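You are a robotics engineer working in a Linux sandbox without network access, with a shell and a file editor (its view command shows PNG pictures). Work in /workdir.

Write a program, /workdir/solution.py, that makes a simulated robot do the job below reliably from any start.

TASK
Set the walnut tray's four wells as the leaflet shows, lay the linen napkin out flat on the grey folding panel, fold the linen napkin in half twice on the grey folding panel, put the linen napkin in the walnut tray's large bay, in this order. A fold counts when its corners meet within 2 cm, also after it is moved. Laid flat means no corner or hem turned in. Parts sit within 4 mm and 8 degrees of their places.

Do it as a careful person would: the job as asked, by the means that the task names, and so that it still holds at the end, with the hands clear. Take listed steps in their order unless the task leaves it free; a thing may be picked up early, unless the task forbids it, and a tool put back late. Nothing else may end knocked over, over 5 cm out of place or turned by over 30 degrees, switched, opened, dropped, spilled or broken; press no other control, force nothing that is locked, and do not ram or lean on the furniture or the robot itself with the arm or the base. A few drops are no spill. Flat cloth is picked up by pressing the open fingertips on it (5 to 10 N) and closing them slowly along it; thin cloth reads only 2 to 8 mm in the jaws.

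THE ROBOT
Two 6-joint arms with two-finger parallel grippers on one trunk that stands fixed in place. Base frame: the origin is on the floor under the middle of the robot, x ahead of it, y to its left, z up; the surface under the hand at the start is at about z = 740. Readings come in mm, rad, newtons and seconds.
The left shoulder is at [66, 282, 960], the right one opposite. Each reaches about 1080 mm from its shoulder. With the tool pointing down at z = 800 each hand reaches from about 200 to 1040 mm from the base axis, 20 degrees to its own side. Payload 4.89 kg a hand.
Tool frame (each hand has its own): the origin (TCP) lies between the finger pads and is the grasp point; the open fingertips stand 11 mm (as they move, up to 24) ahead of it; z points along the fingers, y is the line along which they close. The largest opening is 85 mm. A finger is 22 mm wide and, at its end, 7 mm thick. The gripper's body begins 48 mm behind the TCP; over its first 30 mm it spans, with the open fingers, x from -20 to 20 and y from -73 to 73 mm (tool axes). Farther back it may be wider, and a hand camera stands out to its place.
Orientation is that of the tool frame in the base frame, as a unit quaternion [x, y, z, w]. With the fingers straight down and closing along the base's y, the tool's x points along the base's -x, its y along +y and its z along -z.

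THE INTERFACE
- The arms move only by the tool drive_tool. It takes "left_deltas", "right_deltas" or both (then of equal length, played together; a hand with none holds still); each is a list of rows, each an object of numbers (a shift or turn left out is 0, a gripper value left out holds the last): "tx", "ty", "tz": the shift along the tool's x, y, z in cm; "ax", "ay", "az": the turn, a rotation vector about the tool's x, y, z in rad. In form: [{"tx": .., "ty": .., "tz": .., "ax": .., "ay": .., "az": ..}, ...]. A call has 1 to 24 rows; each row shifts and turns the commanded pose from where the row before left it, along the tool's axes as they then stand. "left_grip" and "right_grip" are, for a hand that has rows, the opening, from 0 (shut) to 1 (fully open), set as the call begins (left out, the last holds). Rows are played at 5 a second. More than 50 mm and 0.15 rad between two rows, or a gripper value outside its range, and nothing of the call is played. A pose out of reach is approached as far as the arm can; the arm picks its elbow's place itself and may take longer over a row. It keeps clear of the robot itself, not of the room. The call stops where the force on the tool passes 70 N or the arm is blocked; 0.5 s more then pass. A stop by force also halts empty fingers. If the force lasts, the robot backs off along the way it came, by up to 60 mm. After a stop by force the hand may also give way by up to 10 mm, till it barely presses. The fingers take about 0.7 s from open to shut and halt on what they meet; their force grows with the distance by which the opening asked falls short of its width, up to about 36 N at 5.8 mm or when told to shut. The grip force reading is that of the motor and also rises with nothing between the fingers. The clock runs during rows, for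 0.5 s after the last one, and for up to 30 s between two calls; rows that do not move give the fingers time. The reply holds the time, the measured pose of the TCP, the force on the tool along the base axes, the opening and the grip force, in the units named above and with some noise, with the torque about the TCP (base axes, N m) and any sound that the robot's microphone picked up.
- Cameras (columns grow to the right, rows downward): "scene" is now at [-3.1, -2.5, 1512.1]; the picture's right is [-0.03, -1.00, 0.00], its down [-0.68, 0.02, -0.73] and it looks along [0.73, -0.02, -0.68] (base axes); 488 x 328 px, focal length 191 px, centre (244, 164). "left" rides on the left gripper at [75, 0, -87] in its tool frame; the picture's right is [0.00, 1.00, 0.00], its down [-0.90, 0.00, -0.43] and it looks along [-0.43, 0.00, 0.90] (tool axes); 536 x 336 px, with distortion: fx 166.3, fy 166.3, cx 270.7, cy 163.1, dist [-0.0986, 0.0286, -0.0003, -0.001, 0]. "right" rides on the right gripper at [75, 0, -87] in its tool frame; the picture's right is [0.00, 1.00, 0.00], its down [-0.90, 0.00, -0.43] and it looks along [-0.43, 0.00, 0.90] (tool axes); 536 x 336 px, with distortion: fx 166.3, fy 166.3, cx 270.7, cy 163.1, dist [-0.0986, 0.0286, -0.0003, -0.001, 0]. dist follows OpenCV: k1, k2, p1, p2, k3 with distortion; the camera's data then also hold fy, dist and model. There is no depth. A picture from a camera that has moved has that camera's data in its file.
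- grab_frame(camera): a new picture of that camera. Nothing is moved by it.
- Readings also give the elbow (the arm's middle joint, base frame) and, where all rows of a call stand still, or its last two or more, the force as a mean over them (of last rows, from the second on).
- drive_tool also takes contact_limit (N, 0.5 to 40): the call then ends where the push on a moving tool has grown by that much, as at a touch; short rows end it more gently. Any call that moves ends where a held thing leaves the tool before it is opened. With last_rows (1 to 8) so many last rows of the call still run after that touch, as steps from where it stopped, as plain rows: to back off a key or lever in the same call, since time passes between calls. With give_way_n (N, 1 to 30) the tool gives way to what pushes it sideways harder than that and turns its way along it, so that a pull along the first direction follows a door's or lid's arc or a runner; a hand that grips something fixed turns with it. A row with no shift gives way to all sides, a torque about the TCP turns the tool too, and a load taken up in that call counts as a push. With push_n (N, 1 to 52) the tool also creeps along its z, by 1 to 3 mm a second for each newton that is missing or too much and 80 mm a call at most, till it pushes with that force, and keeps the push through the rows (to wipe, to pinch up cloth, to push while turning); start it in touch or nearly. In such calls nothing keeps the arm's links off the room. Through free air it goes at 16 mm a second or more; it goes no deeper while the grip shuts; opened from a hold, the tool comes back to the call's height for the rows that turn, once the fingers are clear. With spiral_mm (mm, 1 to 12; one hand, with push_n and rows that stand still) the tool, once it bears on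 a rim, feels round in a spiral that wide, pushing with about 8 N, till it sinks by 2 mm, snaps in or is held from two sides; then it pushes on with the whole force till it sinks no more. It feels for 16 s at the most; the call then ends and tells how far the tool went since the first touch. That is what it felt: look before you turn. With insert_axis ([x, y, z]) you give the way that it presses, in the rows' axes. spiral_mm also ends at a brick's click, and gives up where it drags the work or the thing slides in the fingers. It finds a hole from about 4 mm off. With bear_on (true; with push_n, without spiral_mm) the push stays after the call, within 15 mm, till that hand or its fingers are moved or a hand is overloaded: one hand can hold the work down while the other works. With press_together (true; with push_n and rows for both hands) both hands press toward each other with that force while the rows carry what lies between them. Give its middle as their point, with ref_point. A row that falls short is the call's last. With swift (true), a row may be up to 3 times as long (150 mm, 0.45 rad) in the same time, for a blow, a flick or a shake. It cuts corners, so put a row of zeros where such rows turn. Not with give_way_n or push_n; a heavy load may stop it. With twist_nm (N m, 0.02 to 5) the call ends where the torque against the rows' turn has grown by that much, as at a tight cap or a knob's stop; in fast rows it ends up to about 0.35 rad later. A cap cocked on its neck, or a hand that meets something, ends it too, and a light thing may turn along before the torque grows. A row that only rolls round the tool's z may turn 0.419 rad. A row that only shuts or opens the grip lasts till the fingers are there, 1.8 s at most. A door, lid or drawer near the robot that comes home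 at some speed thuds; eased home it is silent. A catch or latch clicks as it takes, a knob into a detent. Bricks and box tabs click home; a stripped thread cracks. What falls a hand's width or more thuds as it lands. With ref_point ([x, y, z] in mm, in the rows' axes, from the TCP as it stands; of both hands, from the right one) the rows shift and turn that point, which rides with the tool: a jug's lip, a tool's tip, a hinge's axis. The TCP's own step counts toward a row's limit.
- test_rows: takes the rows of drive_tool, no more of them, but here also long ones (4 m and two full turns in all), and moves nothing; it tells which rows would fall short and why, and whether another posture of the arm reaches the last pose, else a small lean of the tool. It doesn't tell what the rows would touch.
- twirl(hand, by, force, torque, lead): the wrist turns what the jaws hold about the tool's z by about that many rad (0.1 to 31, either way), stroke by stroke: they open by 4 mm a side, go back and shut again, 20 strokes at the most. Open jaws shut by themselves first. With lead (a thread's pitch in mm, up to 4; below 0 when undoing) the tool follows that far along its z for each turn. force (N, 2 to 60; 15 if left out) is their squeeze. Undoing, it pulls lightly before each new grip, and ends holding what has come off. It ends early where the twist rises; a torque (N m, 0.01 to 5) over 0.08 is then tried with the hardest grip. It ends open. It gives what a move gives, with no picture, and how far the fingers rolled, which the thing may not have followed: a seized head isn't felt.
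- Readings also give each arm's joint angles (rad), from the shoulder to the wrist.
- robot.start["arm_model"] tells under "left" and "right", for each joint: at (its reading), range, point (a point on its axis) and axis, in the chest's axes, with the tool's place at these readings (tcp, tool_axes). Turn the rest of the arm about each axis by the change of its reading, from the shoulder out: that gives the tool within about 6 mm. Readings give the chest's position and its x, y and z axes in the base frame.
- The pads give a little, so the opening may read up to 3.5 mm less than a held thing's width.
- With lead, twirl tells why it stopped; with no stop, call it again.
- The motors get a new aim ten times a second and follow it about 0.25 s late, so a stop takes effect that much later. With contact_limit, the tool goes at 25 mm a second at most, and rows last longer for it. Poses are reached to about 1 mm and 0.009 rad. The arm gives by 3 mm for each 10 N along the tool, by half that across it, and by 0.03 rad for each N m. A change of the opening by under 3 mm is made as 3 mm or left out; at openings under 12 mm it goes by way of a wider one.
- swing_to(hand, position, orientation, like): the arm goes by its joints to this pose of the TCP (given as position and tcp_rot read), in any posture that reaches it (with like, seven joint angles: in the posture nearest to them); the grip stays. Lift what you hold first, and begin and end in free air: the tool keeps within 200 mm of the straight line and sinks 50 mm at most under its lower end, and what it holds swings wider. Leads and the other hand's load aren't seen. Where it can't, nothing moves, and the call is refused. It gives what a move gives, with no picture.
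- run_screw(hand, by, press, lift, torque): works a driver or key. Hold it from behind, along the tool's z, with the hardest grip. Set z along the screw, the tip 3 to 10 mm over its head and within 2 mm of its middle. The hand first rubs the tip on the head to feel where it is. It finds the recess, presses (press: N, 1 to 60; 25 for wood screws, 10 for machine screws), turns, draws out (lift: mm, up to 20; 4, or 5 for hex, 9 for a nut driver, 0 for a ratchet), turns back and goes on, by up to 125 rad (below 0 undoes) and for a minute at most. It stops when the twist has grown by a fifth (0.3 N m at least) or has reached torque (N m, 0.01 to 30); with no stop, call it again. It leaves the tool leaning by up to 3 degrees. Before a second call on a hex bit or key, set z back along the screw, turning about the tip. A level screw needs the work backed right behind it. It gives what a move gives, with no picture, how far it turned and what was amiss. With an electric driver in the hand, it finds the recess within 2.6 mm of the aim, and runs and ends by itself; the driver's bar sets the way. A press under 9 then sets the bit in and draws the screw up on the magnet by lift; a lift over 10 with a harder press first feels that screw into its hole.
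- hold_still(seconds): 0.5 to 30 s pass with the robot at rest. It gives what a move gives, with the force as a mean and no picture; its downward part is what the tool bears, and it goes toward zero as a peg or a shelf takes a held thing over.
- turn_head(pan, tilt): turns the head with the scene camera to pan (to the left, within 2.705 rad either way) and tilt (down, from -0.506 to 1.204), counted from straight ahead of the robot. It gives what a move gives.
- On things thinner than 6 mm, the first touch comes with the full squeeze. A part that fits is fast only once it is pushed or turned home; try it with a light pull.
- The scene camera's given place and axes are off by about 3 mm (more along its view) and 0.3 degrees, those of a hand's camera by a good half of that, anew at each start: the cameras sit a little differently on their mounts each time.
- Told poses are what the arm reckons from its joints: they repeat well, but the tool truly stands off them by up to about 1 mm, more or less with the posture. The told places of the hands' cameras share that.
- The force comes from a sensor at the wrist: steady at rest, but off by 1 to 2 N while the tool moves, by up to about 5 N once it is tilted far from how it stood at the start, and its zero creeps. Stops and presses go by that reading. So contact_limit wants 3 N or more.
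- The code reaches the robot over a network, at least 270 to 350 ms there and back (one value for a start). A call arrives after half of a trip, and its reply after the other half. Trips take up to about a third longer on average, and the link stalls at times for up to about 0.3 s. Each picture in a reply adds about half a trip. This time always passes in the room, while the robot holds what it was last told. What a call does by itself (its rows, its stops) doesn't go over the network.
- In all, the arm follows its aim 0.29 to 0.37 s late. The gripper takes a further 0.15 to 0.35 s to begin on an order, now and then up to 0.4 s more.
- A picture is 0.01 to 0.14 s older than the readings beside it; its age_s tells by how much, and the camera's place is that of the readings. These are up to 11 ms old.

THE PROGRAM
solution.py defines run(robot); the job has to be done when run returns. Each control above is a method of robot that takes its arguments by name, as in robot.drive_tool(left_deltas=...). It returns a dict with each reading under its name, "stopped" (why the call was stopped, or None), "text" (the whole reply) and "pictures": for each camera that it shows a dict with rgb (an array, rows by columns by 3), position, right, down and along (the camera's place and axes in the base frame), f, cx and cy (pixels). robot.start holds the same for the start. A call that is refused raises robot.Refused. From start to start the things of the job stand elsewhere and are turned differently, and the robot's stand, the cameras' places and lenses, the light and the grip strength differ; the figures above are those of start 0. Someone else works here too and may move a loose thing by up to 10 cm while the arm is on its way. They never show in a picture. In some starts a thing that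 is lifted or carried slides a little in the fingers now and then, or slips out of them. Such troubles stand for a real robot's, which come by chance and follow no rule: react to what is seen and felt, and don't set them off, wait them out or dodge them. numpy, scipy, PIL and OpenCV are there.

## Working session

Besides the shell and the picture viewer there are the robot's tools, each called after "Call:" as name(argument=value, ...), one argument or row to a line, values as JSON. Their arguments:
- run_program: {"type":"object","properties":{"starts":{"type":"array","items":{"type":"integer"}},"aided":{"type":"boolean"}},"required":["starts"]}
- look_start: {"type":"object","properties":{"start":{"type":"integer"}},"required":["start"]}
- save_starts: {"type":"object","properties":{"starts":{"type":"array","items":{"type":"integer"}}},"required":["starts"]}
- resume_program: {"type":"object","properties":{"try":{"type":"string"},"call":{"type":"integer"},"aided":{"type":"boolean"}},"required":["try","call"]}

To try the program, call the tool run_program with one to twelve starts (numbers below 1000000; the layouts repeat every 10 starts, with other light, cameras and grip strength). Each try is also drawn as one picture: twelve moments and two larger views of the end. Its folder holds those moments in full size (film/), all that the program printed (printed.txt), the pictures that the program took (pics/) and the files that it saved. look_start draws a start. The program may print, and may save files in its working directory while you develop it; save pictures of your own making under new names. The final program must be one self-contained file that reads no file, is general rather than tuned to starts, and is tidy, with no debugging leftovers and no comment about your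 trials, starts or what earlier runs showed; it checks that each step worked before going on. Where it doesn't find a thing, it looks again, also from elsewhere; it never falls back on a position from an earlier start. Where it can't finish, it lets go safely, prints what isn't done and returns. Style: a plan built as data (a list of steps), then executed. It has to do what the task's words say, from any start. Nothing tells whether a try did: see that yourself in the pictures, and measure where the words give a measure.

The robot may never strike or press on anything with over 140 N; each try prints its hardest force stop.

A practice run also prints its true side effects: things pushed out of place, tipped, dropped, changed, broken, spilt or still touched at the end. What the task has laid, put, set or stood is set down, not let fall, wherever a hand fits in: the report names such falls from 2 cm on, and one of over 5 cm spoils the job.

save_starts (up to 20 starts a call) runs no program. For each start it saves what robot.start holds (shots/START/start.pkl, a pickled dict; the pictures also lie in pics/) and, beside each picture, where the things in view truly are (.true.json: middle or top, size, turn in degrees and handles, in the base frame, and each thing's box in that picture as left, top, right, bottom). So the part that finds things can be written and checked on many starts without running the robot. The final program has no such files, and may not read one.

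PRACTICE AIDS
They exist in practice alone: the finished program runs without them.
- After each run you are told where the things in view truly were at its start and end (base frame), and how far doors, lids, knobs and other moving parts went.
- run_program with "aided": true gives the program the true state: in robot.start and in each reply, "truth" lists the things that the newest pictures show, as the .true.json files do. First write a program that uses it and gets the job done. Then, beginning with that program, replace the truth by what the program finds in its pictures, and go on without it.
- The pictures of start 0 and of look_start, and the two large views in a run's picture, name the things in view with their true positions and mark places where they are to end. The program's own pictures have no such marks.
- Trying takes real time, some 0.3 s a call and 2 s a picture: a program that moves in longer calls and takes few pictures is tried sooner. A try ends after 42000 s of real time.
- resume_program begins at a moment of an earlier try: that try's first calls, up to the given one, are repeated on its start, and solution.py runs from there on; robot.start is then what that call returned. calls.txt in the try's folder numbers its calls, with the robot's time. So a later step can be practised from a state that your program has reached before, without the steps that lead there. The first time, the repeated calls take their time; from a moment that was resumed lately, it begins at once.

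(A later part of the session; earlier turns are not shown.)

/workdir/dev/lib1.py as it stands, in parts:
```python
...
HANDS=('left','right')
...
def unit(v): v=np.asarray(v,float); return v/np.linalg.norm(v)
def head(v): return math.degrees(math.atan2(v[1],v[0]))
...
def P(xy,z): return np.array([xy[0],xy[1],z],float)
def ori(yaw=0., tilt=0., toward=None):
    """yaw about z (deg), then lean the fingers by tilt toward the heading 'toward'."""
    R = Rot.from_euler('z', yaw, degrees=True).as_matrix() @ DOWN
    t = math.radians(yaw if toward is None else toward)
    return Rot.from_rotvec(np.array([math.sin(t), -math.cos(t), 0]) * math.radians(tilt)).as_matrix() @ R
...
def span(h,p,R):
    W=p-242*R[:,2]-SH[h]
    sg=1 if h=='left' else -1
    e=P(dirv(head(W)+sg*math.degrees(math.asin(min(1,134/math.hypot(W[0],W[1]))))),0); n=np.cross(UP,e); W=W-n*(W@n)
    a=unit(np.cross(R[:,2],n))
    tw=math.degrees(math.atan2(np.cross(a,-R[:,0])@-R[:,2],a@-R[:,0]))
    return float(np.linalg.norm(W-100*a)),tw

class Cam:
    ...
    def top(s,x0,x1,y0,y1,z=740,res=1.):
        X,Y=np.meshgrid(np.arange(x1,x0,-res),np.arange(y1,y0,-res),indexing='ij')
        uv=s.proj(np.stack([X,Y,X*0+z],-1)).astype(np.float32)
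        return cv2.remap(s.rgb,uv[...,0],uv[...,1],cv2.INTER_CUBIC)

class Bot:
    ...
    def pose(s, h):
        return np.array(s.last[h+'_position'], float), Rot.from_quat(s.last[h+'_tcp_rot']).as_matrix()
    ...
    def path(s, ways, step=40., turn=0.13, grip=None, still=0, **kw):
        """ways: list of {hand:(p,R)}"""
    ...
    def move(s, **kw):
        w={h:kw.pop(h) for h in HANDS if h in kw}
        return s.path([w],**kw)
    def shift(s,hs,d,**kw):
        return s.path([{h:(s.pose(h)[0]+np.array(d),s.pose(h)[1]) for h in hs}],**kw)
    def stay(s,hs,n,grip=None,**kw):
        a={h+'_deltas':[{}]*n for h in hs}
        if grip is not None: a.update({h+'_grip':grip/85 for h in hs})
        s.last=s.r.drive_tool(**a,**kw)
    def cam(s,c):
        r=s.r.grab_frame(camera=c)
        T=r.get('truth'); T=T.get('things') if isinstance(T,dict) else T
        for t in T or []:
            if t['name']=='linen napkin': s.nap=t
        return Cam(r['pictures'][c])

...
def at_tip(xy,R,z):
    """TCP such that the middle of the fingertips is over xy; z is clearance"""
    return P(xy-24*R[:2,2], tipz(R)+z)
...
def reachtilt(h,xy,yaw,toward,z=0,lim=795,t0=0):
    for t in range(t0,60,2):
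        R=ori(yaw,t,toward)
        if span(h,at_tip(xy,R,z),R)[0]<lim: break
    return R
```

View /workdir/tmp/a.png

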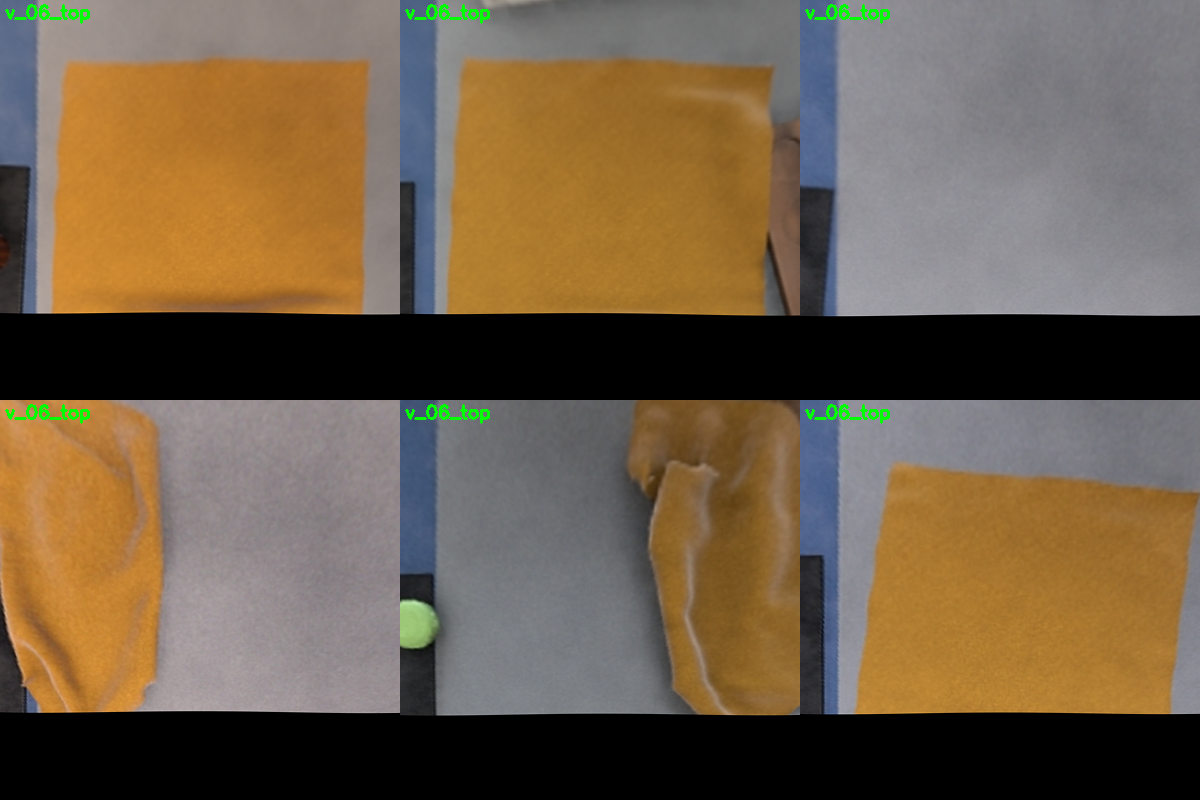

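```bash
cd /workdir && cat dev/lib1.py && ls runs dev
```

```text
import math, time, pickle
import numpy as np, cv2
from scipy.spatial.transform import Rotation as Rot

HANDS=('left','right')
DOWN = np.array([[-1.,0,0],[0,1,0],[0,0,-1]])
UP=np.array([0,0,1.])
def unit(v): v=np.asarray(v,float); return v/np.linalg.norm(v)
def head(v): return math.degrees(math.atan2(v[1],v[0]))
def dirv(a): return np.array([math.cos(math.radians(a)),math.sin(math.radians(a))])
def P(xy,z): return np.array([xy[0],xy[1],z],float)
def ori(yaw=0., tilt=0., toward=None):
    """yaw about z (deg), then lean the fingers by tilt toward the heading 'toward'."""
    R = Rot.from_euler('z', yaw, degrees=True).as_matrix() @ DOWN
    t = math.radians(yaw if toward is None else toward)
    return Rot.from_rotvec(np.array([math.sin(t), -math.cos(t), 0]) * math.radians(tilt)).as_matrix() @ R
SH={'left':np.array([60,420,960.]),'right':np.array([60,-420,960.])}
def span(h,p,R):
    W=p-242*R[:,2]-SH[h]
    sg=1 if h=='left' else -1
    e=P(dirv(head(W)+sg*math.degrees(math.asin(min(1,134/math.hypot(W[0],W[1]))))),0); n=np.cross(UP,e); W=W-n*(W@n)
    a=unit(np.cross(R[:,2],n))
    tw=math.degrees(math.atan2(np.cross(a,-R[:,0])@-R[:,2],a@-R[:,0]))
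    return float(np.linalg.norm(W-100*a)),tw

class Cam:
    def __init__(s,d):
        s.rgb=d['rgb']; s.o=np.array(d['position'],float)
        s.R=np.array([d['right'],d['down'],d['along']],float)
        s.K=np.array([[d['f'],0,d['cx']],[0,d.get('fy',d['f']),d['cy']],[0,0,1]],float)
        s.dist=np.array(d['dist'],float) if d.get('dist') is not None else np.zeros(5)
    def proj(s,X):
        c=(np.asarray(X,float)-s.o)@s.R.T
        z=np.maximum(c[...,2],1e-3); x=c[...,0]/z; y=c[...,1]/z; r2=np.minimum(x*x+y*y,25)
        k1,k2,p1,p2,k3=s.dist; g=1+r2*(k1+r2*(k2+r2*k3))
        return np.stack([s.K[0,0]*(x*g+2*p1*x*y+p2*(r2+2*x*x))+s.K[0,2], s.K[1,1]*(y*g+p1*(r2+2*y*y)+2*p2*x*y)+s.K[1,2]],-1)
    def top(s,x0,x1,y0,y1,z=740,res=1.):
        X,Y=np.meshgrid(np.arange(x1,x0,-res),np.arange(y1,y0,-res),indexing='ij')
        uv=s.proj(np.stack([X,Y,X*0+z],-1)).astype(np.float32)
        return cv2.remap(s.rgb,uv[...,0],uv[...,1],cv2.INTER_CUBIC)

class Bot:
    def __init__(s, robot):
        s.r = robot; s.last = robot.start; s.nap=None
    def pose(s, h):
        return np.array(s.last[h+'_position'], float), Rot.from_quat(s.last[h+'_tcp_rot']).as_matrix()
    def rows(s, a, b, n):
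        (p0,R0),(p1,R1) = a,b
        w = Rot.from_matrix(R0.T@R1).as_rotvec()/n
        out=[]; R=R0
        for i in range(n):
            d = R.T@(p1-p0)/n/10
            out.append(dict(tx=float(d[0]),ty=float(d[1]),tz=float(d[2]),ax=float(w[0]),ay=float(w[1]),az=float(w[2])))
            R = R@Rot.from_rotvec(w).as_matrix()
        return out
    def path(s, ways, step=40., turn=0.13, grip=None, still=0, **kw):
        """ways: list of {hand:(p,R)}"""
        hs=list(ways[0]); cur={h:s.pose(h) for h in hs}; rows={h:[] for h in hs}
        for w in ways:
            w={h:(np.array(w[h][0],float),w[h][1]) for h in hs}
            n=1
            for h,(p,R) in w.items():
                sp=span(h,p,R)
                if sp[0]>812 or abs(sp[1])>172: print('  !! reach',h,np.round(p),np.round(sp))
                n = max(n, math.ceil(np.linalg.norm(p-cur[h][0])/step), math.ceil(np.linalg.norm(Rot.from_matrix(cur[h][1].T@R).as_rotvec())/turn))
            for h in hs: rows[h]+=s.rows(cur[h],w[h],n)
            cur=w
        for h in hs: rows[h]+=[{}]*still
        for i in range(0,len(rows[hs[0]]),24):
            a = {h+'_deltas': rows[h][i:i+24] for h in hs}
            if grip is not None and i==0:
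                for h in hs: a[h+'_grip']=grip/85
            s.last = s.r.drive_tool(**a, **kw)
            if s.last['stopped']:
                if 'contact_limit' not in kw: print('STOP', s.last['stopped'])
                return False
        for h in hs:
            p,R=s.pose(h); e=p-cur[h][0]
            if np.linalg.norm(e)>6: print('  off',h,np.round(e,1))
        return True
    def move(s, **kw):
        w={h:kw.pop(h) for h in HANDS if h in kw}
        return s.path([w],**kw)
    def shift(s,hs,d,**kw):
        return s.path([{h:(s.pose(h)[0]+np.array(d),s.pose(h)[1]) for h in hs}],**kw)
    def stay(s,hs,n,grip=None,**kw):
        a={h+'_deltas':[{}]*n for h in hs}
        if grip is not None: a.update({h+'_grip':grip/85 for h in hs})
        s.last=s.r.drive_tool(**a,**kw)
    def cam(s,c):
        r=s.r.grab_frame(camera=c)
        T=r.get('truth'); T=T.get('things') if isinstance(T,dict) else T
        for t in T or []:
            if t['name']=='linen napkin': s.nap=t
        return Cam(r['pictures'][c])

def show(b,tag,cams=('scene',),top=False):
    for c in cams:
        k=b.cam(c)
        im=k.top(560,1060,-330,270,res=1.) if top else (k.rgb if c=='scene' else k.rgb[::-1,::-1])
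        cv2.imwrite(f'v_{tag}_{c}.png', im[...,::-1])
    n=b.nap
    print(tag, [[int(x) for x in c] for c in n['own_corners']], n['lies_open'], n['top_z'])
    return np.array(n['own_corners'])
def rd(b,hs,tag=''):
    l=b.last
    for h in hs: print(' ',tag,h,l[h+'_position'],'F',l[h+'_contact_force'],'op',l[h+'_opening'],'gf',l[h+'_gripper_force'],'t',l['clock'])
def tipz(R,op=30):
    """TCP height at which the lowest fingertip corner meets the table"""
    return 740+24*-R[2,2]+11*abs(R[2,0])+(op/2+7)*abs(R[2,1])
def at_tip(xy,R,z):
    """TCP such that the middle of the fingertips is over xy; z is clearance"""
    return P(xy-24*R[:2,2], tipz(R)+z)
def pinch(b,spots,op=36,steps=(18,0),F=7):
    hs=list(spots)
    b.path([{h:(at_tip(xy,R,50),R) for h,(xy,R) in spots.items()}],grip=op)
    b.path([{h:(at_tip(xy,R,5),R) for h,(xy,R) in spots.items()}],step=20)
    b.stay(hs,3,push_n=F); rd(b,hs,'push')
    for g in steps:
        b.stay(hs,3,grip=g,push_n=F); rd(b,hs,f'close{g}')
def both(x,y,z,tilt,w=262):
    R=ori(0,tilt); return {'left':(at_tip(np.array([x,y+w/2]),R,z),R),'right':(at_tip(np.array([x,y-w/2]),R,z),R)}

def look(b,tag,x=800,y=-70):
    b.path([{h:(P(b.pose(h)[0],max(850,b.pose(h)[0][2])),b.pose(h)[1]) for h in HANDS}],step=25)
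    b.move(left=((650,330,950),ori(0)),right=((x+20,y,960),ori(0)),grip=85)
    k=b.cam('right'); cv2.imwrite(f'v_{tag}_top.png',k.top(590,990,-280,140,res=.8)[...,::-1])
    n=b.nap; C=np.array(n['own_corners'])
    print(tag, C.astype(int).tolist(), n['lies_open'], n['top_z'], 'd',[round(np.linalg.norm(C[i]-C[j])) for i,j in((0,1),(1,2),(2,3),(3,0),(0,2),(1,3))])
    return C[:,:2]
def thing(b,name):
    T=b.r.start['truth']; T=T.get('things') if isinstance(T,dict) else T
    return [t for t in T if t['name']==name][0]
def layout(b):
    return {92:0,-48:1,147:2,-165:3,103:4,164:5,-95:6,-41:7,109:8,113:9}[int(round(thing(b,'walnut tray')['yaw']))]
def reachtilt(h,xy,yaw,toward,z=0,lim=795,t0=0):
    for t in range(t0,60,2):
        R=ori(yaw,t,toward)
        if span(h,at_tip(xy,R,z),R)[0]<lim: break
    return R
dev:
e1.py
e2.py
e3.py
e4.py
e5.py
e6.py
e7.py
e8.py
e9.py
lib0.py
lib1.py
mont.py

runs:
002_start1
003_start0
004_start0
005_start0
006_start0
007_start0
008_start0
009_start0
010_start20
010_start21
010_start22
010_start23
010_start24
010_start25
010_start26
010_start27
010_start28
010_start29
011_start0
011_start3
011_start4
011_start5
011_start6
011_start8
```

```bash
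cd /workdir && cat dev/e9.py && cat dev/mont.py && cat shots/0/pics/*scene*.true.json | head -120
```

```text
def run(robot):
    b=Bot(robot); L=layout(b); py=thing(b,'grey folding panel')['top'][1]
    op={0:26,3:34,4:26,5:34,6:26,8:26}[L]; fast=L in(0,5,6)
    print('layout',L,'op',op,'fast',fast)
    C=show(b,'00'); A=C[1][:2]; u=unit(C[2][:2]-A); v=np.array([u[1],-u[0]]); d=op/2-3
    if L not in (5,6):
        R=ori(head(v)-90); p=A+14*u+d*v
        b.move(right=((700,-400,950),ori(0)), left=(P(A,880),R))
        pinch(b,{'left':(p,R)},op=op,steps=(0,))
        b.shift(['left'],(0,0,15),step=12)
        q=np.array([880,20]); R=reachtilt('left',q,-90,-90)
        b.path([{'left':(at_tip(q,R,12),R)},{'left':(at_tip(q,R,4),R)}],step=25)
        b.stay(['left'],1,grip=op+6)
        b.shift(['left'],(0,0,50),step=25)
    b.move(left=((850,250,950),ori(0,10)),right=((700,-300,950),ori(40)),grip=85)
    C=show(b,'01',('left',)); A=C[1][:2]; B=C[2][:2]; u=unit(B-A); v=np.array([u[1],-u[0]]); yaw=head(v)
    pl,pr=B-14*u+d*v,A+14*u+d*v
    RL=reachtilt('left',pl,yaw-90,yaw-90); RR=reachtilt('right',pr,yaw+90,yaw+90)
    b.move(left=(at_tip(pl,RL,100),RL),right=(at_tip(pr,RR,100),RR))
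    pinch(b,{'left':(pl,RL),'right':(pr,RR)},op=op,steps=(0,))
    show(b,'02',HANDS)
    b.shift(HANDS,(0,0,25),step=12)
    y=py+210-165
    def two(x,y,z,tilt,w=276):
        RL=ori(-90,tilt,0); RR=ori(90,tilt,0)
        return {'left':(P([x,y+w/2],740+z)-24*RL[:,2],RL),'right':(P([x,y-w/2],740+z)-24*RR[:,2],RR)}
    m=(pl+pr)/2
    b.path([two(830,m[1]-40,150,20,270),two(830,(m[1]+y)/2,325,35),two(990,y,325,52)],step=25,still=6); rd(b,HANDS)
    show(b,'03',('scene','left'))
    if fast: b.path([two(900,y,280,42),two(800,y,200,28)],step=49,turn=.15); b.path([two(720,y,60,10),two(680,y,20,0),two(645,y,10,0)],step=20)
    else: b.path([two(990,y,305,52),two(880,y,265,40),two(780,y,170,25),two(710,y,60,10),two(680,y,20,0),two(645,y,10,0)],step=20)
    show(b,'04',HANDS)
    b.stay(HANDS,1,grip=op+10)
    show(b,'05',HANDS)
    b.path([{h:(P(b.pose(h)[0],850),b.pose(h)[1]) for h in HANDS}],step=25)
    b.move(left=((650,330,950),ori(0)),right=((830,y,980),ori(0,10)),grip=85)
    k=b.cam('right'); cv2.imwrite('v_06_top.png',k.top(590,990,y-200,y+200,res=1)[...,::-1])
    n=b.nap; C=np.array(n['own_corners'])
    print('END', C.astype(int).tolist(), n['lies_open'], n['top_z'], 'd',[round(np.linalg.norm(C[i]-C[j])) for i,j in((0,1),(1,2),(2,3),(3,0),(0,2),(1,3))])
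import sys,cv2,numpy as np,os
def mont(files,out='tmp/a.png',cols=3,sc=1.2,crop=None,rot=False):
    ims=[]
    for f in files:
        im=cv2.imread(f) if isinstance(f,str) else f
        if crop: im=im[crop[1]:crop[3],crop[0]:crop[2]]
        if rot: im=im[::-1,::-1]
        im=cv2.resize(im,None,fx=sc,fy=sc,interpolation=cv2.INTER_CUBIC if sc>=1 else cv2.INTER_AREA)
        if isinstance(f,str): cv2.putText(im,os.path.basename(f)[:-4],(5,18),0,.6,(0,255,0),2)
        ims.append(im)
    H=max(i.shape[0] for i in ims);W=max(i.shape[1] for i in ims)
    ims=[cv2.copyMakeBorder(i,0,H-i.shape[0],0,W-i.shape[1],0) for i in ims]
    while len(ims)%cols: ims.append(ims[0]*0)
    cv2.imwrite(out,np.vstack([np.hstack(ims[i:i+cols]) for i in range(0,len(ims),cols)]))
if __name__=='__main__':
    import argparse
    a=argparse.ArgumentParser();a.add_argument('files',nargs='+');a.add_argument('-o',default='tmp/a.png');a.add_argument('-c',type=int,default=3);a.add_argument('-s',type=float,default=1.2);a.add_argument('--crop',type=int,nargs=4);a.add_argument('--rot',action='store_true')
    a=a.parse_args();mont(a.files,a.o,a.c,a.s,a.crop,a.rot)
{"time_s": 0.0, "things": [{"name": "walnut tray", "centre": [814.0, -429.0, 748.0], "size": [256.0, 308.0, 17.0], "yaw": 92.0, "tilt": 0, "foot_top_z": [740.0, 757.0], "box": [285, 146, 345, 184]}, {"name": "espresso tumbler", "centre": [742.0, 311.0, 773.0], "size": [56.0, 55.0, 56.0], "yaw": -92.0, "tilt": 0, "foot_top_z": [745.0, 801.0], "box": [176, 164, 187, 178]}, {"name": "mousse glass", "centre": [641.0, 291.0, 771.0], "size": [46.0, 46.0, 52.0], "yaw": -137.0, "tilt": 0, "foot_top_z": [745.0, 797.0], "box": [176, 179, 187, 192]}, {"name": "fluted cake", "centre": [738.0, 148.0, 765.0], "size": [42.0, 42.0, 41.0], "yaw": -48.0, "tilt":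 0, "foot_top_z": [745.0, 786.0], "box": [209, 168, 217, 178]}, {"name": "pistachio macaron", "centre": [805.0, 165.0, 756.0], "size": [44.0, 44.0, 23.0], "yaw": -179.0, "tilt": 0, "foot_top_z": [745.0, 768.0], "box": [207, 162, 214, 169]}, {"name": "raspberry macaron", "centre": [764.0, 431.0, 751.0], "size": [44.0, 44.0, 23.0], "yaw": -95.0, "tilt": 0, "foot_top_z": [740.0, 763.0], "box": [158, 168, 167, 176]}, {"name": "linen napkin", "centre": [1008.0, 349.0, 749.0], "corners": [[988.0, 504.0, 741.0], [872.0, 244.0, 742.0], [1042.0, 191.0, 745.0], [1114.0, 477.0, 749.0]], "top_z": 779.0, "own_corners": [[986.0, 214.0, 741.0], [872.0, 244.0, 742.0], [1000.0, 499.0, 777.0], [1082.0, 463.0, 741.0]], "lies_open": 0.45, "box": [161, 135, 210, 160]}, {"name": "grey folding panel", "top": [830.0, -100.0, 740.0], "size": [420.0, 420.0], "yaw": 0.0}, {"name": "walnut tray's large bay", "top": [776.0, -431.0, 747.0], "size": [236.0, 212.0], "yaw": 92.0}, {"name": "slate platter", "centre": [730.0, 215.0, 742.0], "size": [200.0, 190.0, 5.0], "yaw": -90.0, "tilt": 0, "foot_top_z": [740.0, 745.0], "box": [181, 164, 220, 190]}]}
```

View /workdir/start0/pics/000_scene.png

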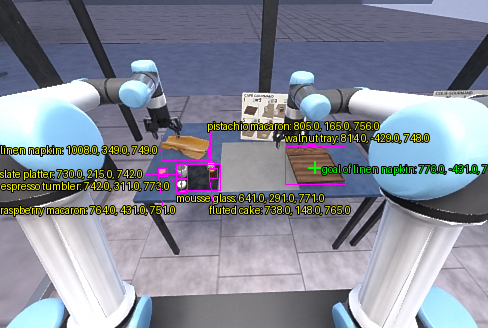

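```bash
cd /workdir && python3 dev/mont.py runs/011_start0/v_06_top.png runs/011_start3/v_06_top.png runs/011_start8/v_06_top.png runs/011_start8/v_02_left.png runs/011_start8/v_04_left.png runs/011_start8/v_05_left.png -c 3 -s 1 && tail -5 runs/011_start8/calls.txt | cut -c1-200 && tail -3 runs/011_start0/calls.txt | cut -c1-200; python3 - <<'E'
import sys; sys.path.insert(0,'dev')
from lib1 import *
for h,xy,yaw,tow in (('left',(925,-10),-90,-90),('left',(925,-10),-90,-45),('left',(925,-10),-90,0),('left',(925,90),-90,-90),('left',(780,-10),-90,-90),('left',(650,-290),0,-90),('left',(650,-290),0,0),('left',(650,-190),0,-90),('right',(780,-10),0,0),('right',(925,-290),90,90)):
    print(h,xy,tow,[round(span(h,at_tip(np.array(xy),ori(yaw,t,tow),0),ori(yaw,t,tow))[0]) for t in (0,10,20,30,40)])
E
```

```text
30 56.3 s grab_frame
31 56.8 s grab_frame
32 58.7 s drive_tool
33 62.3 s drive_tool
34 62.6 s grab_frame
32 57.0 s drive_tool
33 60.7 s drive_tool
34 61.0 s grab_frame
left (925, -10) -90 [858, 838, 820, 805, 794]
left (925, -10) -45 [858, 814, 775, 741, 715]
left (925, -10) 0 [858, 817, 781, 751, 729]
left (925, 90) -90 [817, 802, 788, 777, 769]
left (780, -10) -90 [729, 706, 685, 668, 655]
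left (650, -290) -90 [815, 779, 747, 719, 698]
left (650, -290) 0 [815, 786, 761, 741, 728]
left (650, -190) -90 [739, 706, 676, 650, 630]
right (780, -10) 0 [719, 679, 644, 616, 596]
right (925, -290) 90 [766, 760, 756, 755, 757]
```

View /workdir/tmp/a.png

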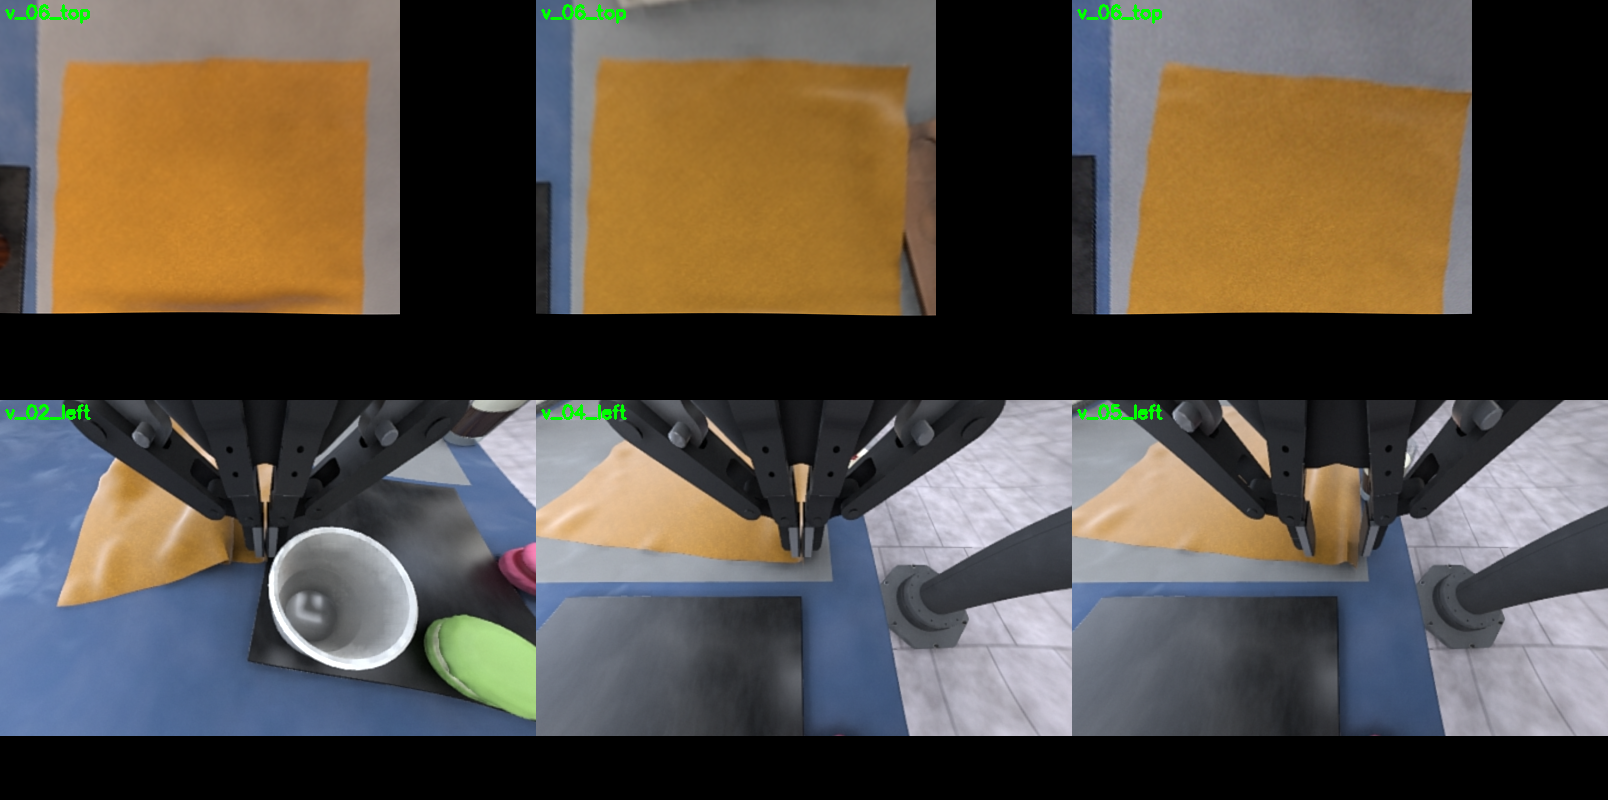

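```bash
cd /workdir && cat >> dev/lib1.py <<'E'
def topview(b,tag,c=(790,-50),h='right',other=None):
    b.path([{k:(P(b.pose(k)[0],max(850,b.pose(k)[0][2])),b.pose(k)[1]) for k in HANDS}],step=30)
    b.move(left=((650,330,950),ori(0)),right=((c[0]-10,c[1],980),ori(0)),grip=85)
    k=b.cam('right'); cv2.imwrite(f'v_{tag}_top.png',k.top(c[0]-190,c[0]+190,c[1]-190,c[1]+190,res=1)[...,::-1])
    n=b.nap; C=np.array(n['own_corners'])
    print(tag, C.astype(int).tolist(), n['lies_open'], n['top_z'], 'd',[round(np.linalg.norm(C[i]-C[j])) for i,j in((0,1),(1,2),(2,3),(3,0),(0,2),(1,3))])
    return C[:,:2]
def tip(xy,z,R): return (P(xy,740+z)-24*R[:,2],R)
def snap(b,tag,cams=HANDS):
    for c in cams:
        k=b.cam(c); cv2.imwrite(f'v_{tag}_{c}.png',(k.rgb if c=='scene' else k.rgb[::-1,::-1])[...,::-1])
def ops(b,hs,tag=''): print(' ',tag,[(b.last[h+'_opening'],round(b.last[h+'_contact_force'][2],1),round(b.last[h+'_position'][2],1)) for h in hs])
def pinch2(b,spots,op=34,F=7,steps=(0,)):
    hs=list(spots)
    b.path([{h:(at_tip(xy,R,40),R) for h,(xy,R) in spots.items()}],grip=op)
    b.path([{h:(at_tip(xy,R,3),R) for h,(xy,R) in spots.items()}],step=20)
    b.stay(hs,5,push_n=F); ops(b,hs,'push')
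    for g in steps: b.stay(hs,3,grip=g,push_n=F)
    ops(b,hs,'shut')
E
cat > dev/e10.py <<'E'
def run(robot):
    b=Bot(robot); b.cam('scene'); C=np.array(b.nap['own_corners'])[:,:2]
    n=(C[1]+C[2])/2; f=(C[0]+C[3])/2; v=unit(f-n); u=np.array([-v[1],v[0]]); yaw=head(v)
    pl=n+13*v; pr=f-13*v
    RL=ori(yaw-180+0.01); RL=ori(yaw); RR=reachtilt('right',pr,yaw,yaw)
    b.move(left=(at_tip(pl+[0,150],RL,150),RL),right=(at_tip(pr,RR,100),RR))
    b.move(left=(at_tip(pl,RL,100),RL),right=(at_tip(pr,RR,100),RR))
    pinch2(b,{'left':(pl,RL),'right':(pr,RR)},op=30)
    snap(b,'01')
    w=np.linalg.norm(pr-pl); RL=ori(0); RR=ori(0,16)
    def two(y,z): return {'left':tip([655,y],z,RL),'right':tip([655+w,y],z,RR)}
    y=(pl+pr)[1]/2
    b.shift(HANDS,(0,0,20),step=12)
    b.path([two(y,100),two(y,185),two(y-120,185)],step=25,still=3); ops(b,HANDS)
    snap(b,'02',('left','right','scene'))
    y-=120
    b.path([two(y+a,z) for a,z in ((0,155),(55,132),(105,85),(140,30),(155,12),(175,6))],step=15)
    snap(b,'03')
    b.stay(HANDS,1,grip=25)
    topview(b,'04',(790,y+100))
E
cat dev/lib1.py dev/e10.py > solution.py
```

```text
(no output)
```

Call:
resume_program(
  try="011_start8",
  call=34,
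  aided=true,
)

```text
start 8: the program ran to its end; ended at 102 s after 21 calls; force stops 0; side effects: none; picture: runs/012_start8/film.png
truly, at the start (base frame, mm): walnut tray middle [816.0, -458.0, 748.0], turned 109.0 degrees; espresso tumbler middle [789.0, 337.0, 773.0], turned -90.0 degrees; mousse glass middle [599.0, 54.0, 766.0], turned 38.0 degrees; fluted cake middle [695.0, 462.0, 760.0], turned 17.0 degrees; pistachio macaron middle [692.0, 348.0, 756.0], turned -86.0 degrees; raspberry macaron middle [627.0, 279.0, 755.0], turned 132.0 degrees; linen napkin middle [982.0, 348.0, 749.0], its own corners [[939.0, 210.0, 741.0], [831.0, 276.0, 741.0], [968.0, 517.0, 741.0], [1094.0, 436.0, 741.0]], 48% lying open; grey folding panel top [830.0, -50.0, 740.0], turned 0.0 degrees; walnut tray's large bay top [780.0, -470.0, 747.0], turned 109.0 degrees; slate platter middle [730.0, 272.0, 742.0], turned -90.0 degrees
truly, at the end (base frame, mm): walnut tray middle [816.0, -458.0, 748.0], turned 109.0 degrees; espresso tumbler middle [798.0, 339.0, 773.0], turned -90.0 degrees; mousse glass middle [599.0, 54.0, 766.0], turned 38.0 degrees; fluted cake middle [695.0, 462.0, 760.0], turned 17.0 degrees; pistachio macaron middle [703.0, 350.0, 756.0], turned -86.0 degrees; raspberry macaron middle [626.0, 279.0, 752.0], turned 132.0 degrees; linen napkin middle [784.0, -29.0, 744.0], its own corners [[946.0, -108.0, 748.0], [651.0, -94.0, 741.0], [626.0, -91.0, 753.0], [932.0, -90.0, 741.0]], 50% lying open; grey folding panel top [830.0, -50.0, 740.0], turned 0.0 degrees; walnut tray's large bay top [780.0, -470.0, 747.0], turned 109.0 degrees; slate platter middle [740.0, 274.0, 742.0], turned -90.0 degrees; leaflet middle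 [1147.0, -249.0, 873.0], turned -87.0 degrees
  push [(30.0, 6.8, 764.6), (30.0, 7.8, 765.0)]
  shut [(1.9, 6.6, 765.2), (2.4, 8.2, 765.8)]
   [(1.9, 0.4, 947.9), (2.4, 0.5, 948.4)]
04 [[946, -108, 748], [651, -94, 741], [626, -91, 753], [932, -90, 741]] 0.5 770.0 d [295, 28, 306, 24, 320, 281]
```

```bash
cd /workdir && d=runs/012_start8; python3 dev/mont.py $d/v_01_left.png $d/v_02_left.png $d/v_02_right.png $d/v_03_left.png $d/v_03_right.png $d/v_04_top.png -c 3 -s 1
```

```text
(no output)
```

View /workdir/tmp/a.png

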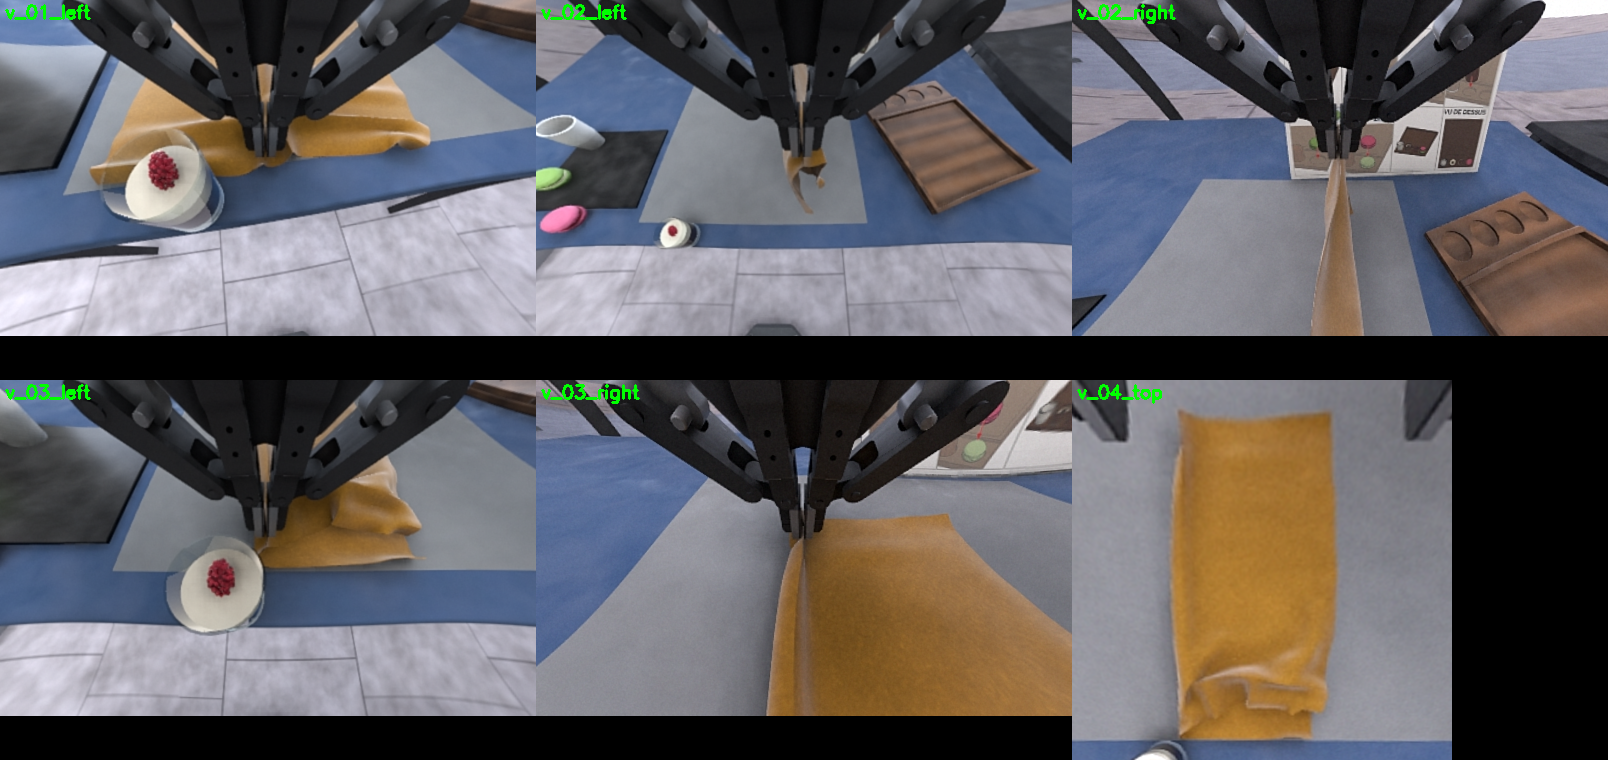

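```bash
cd /workdir && cat > dev/e11.py <<'E'
def run(robot):
    b=Bot(robot); b.cam('scene'); C=np.array(b.nap['own_corners'])[:,:2]; print(C.tolist())
    H=['right']; c=C[0]; a=unit(C[3]-c); v=unit(C[1]-c); v=unit(v-a*(v@a))   # a along far hem, v inward
    op=34
    R=ori(head(a)); p=c+14*a+(op/2-3)*v
    b.move(right=(at_tip(p,R,40),R),grip=op); b.move(right=(at_tip(p,R,3),R),step=20)
    b.stay(H,5,push_n=7); ops(b,H); snap(b,'01',H)
    b.stay(H,3,grip=18,push_n=7); snap(b,'02',H)
    b.stay(H,3,grip=0,push_n=7); ops(b,H); snap(b,'03',H)
    b.move(right=tip(p+20*v,50,R),step=15); snap(b,'04',H)
    b.path([{'right':tip(p,10,R)},{'right':tip(p-14*v,2,R)}],step=10); snap(b,'05',H)
    b.stay(H,2,grip=25); snap(b,'06',H)
    b.shift(H,(0,0,25)); snap(b,'07',H)
    # near corner: closed fingers pressed on the ridge, then slid outward
    c=C[1]; a=unit(C[2]-c); v=unit(C[0]-c); v=unit(v-a*(v@a)); R=ori(head(a)); p=c+14*a+35*v
    b.move(right=tip(p,40,R),grip=0);b.move(right=tip(p,12,R)); snap(b,'08',H)
    b.move(right=tip(p,3,R),step=10); b.stay(H,2,push_n=3); snap(b,'09',H)
    b.shift(H,P(-45*v,0),step=6,push_n=3); snap(b,'10',H)
    b.shift(H,(0,0,15)); snap(b,'11',H)
    topview(b,'12',(790,0))
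E
cat dev/lib1.py dev/e11.py > solution.py
```

```text
(no output)
```

Call:
resume_program(
  try="011_start8",
  call=34,
  aided=true,
)

```text
start 8: the program ran to its end; ended at 102 s after 30 calls; force stops 0; side effects: none; picture: runs/013_start8/film.png
truly, at the start (base frame, mm): walnut tray middle [816.0, -458.0, 748.0], turned 109.0 degrees; espresso tumbler middle [789.0, 337.0, 773.0], turned -90.0 degrees; mousse glass middle [599.0, 54.0, 766.0], turned 38.0 degrees; fluted cake middle [695.0, 462.0, 760.0], turned 17.0 degrees; pistachio macaron middle [692.0, 348.0, 756.0], turned -86.0 degrees; raspberry macaron middle [627.0, 279.0, 755.0], turned 132.0 degrees; linen napkin middle [982.0, 348.0, 749.0], its own corners [[939.0, 210.0, 741.0], [831.0, 276.0, 741.0], [968.0, 517.0, 741.0], [1094.0, 436.0, 741.0]], 48% lying open; grey folding panel top [830.0, -50.0, 740.0], turned 0.0 degrees; walnut tray's large bay top [780.0, -470.0, 747.0], turned 109.0 degrees; slate platter middle [730.0, 272.0, 742.0], turned -90.0 degrees
truly, at the end (base frame, mm): walnut tray middle [816.0, -458.0, 748.0], turned 109.0 degrees; espresso tumbler middle [798.0, 339.0, 773.0], turned -90.0 degrees; mousse glass middle [599.0, 54.0, 766.0], turned 38.0 degrees; fluted cake middle [695.0, 462.0, 760.0], turned 17.0 degrees; pistachio macaron middle [703.0, 350.0, 756.0], turned -86.0 degrees; raspberry macaron middle [626.0, 279.0, 752.0], turned 132.0 degrees; linen napkin middle [747.0, -49.0, 741.0], its own corners [[875.0, -230.0, 750.0], [594.0, -167.0, 741.0], [624.0, 132.0, 741.0], [921.0, 73.0, 741.0]], 95% lying open; grey folding panel top [830.0, -50.0, 740.0], turned 0.0 degrees; walnut tray's large bay top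 [780.0, -470.0, 747.0], turned 109.0 degrees; slate platter middle [740.0, 274.0, 742.0], turned -90.0 degrees
[[895.0, -199.0], [616.0, -149.0], [629.0, 149.0], [929.0, 104.0]]
   [(34.3, 7.2, 764.4)]
   [(1.7, 5.8, 765.6)]
12 [[875, -230, 750], [594, -167, 741], [624, 132, 741], [921, 73, 741]] 0.95 751.0 d [288, 301, 303, 307, 441, 406]
```

```bash
cd /workdir && d=runs/013_start8; python3 dev/mont.py $d/v_*_right.png -c 4 -s 2.4 --crop 185 90 345 200
```

```text
(no output)
```

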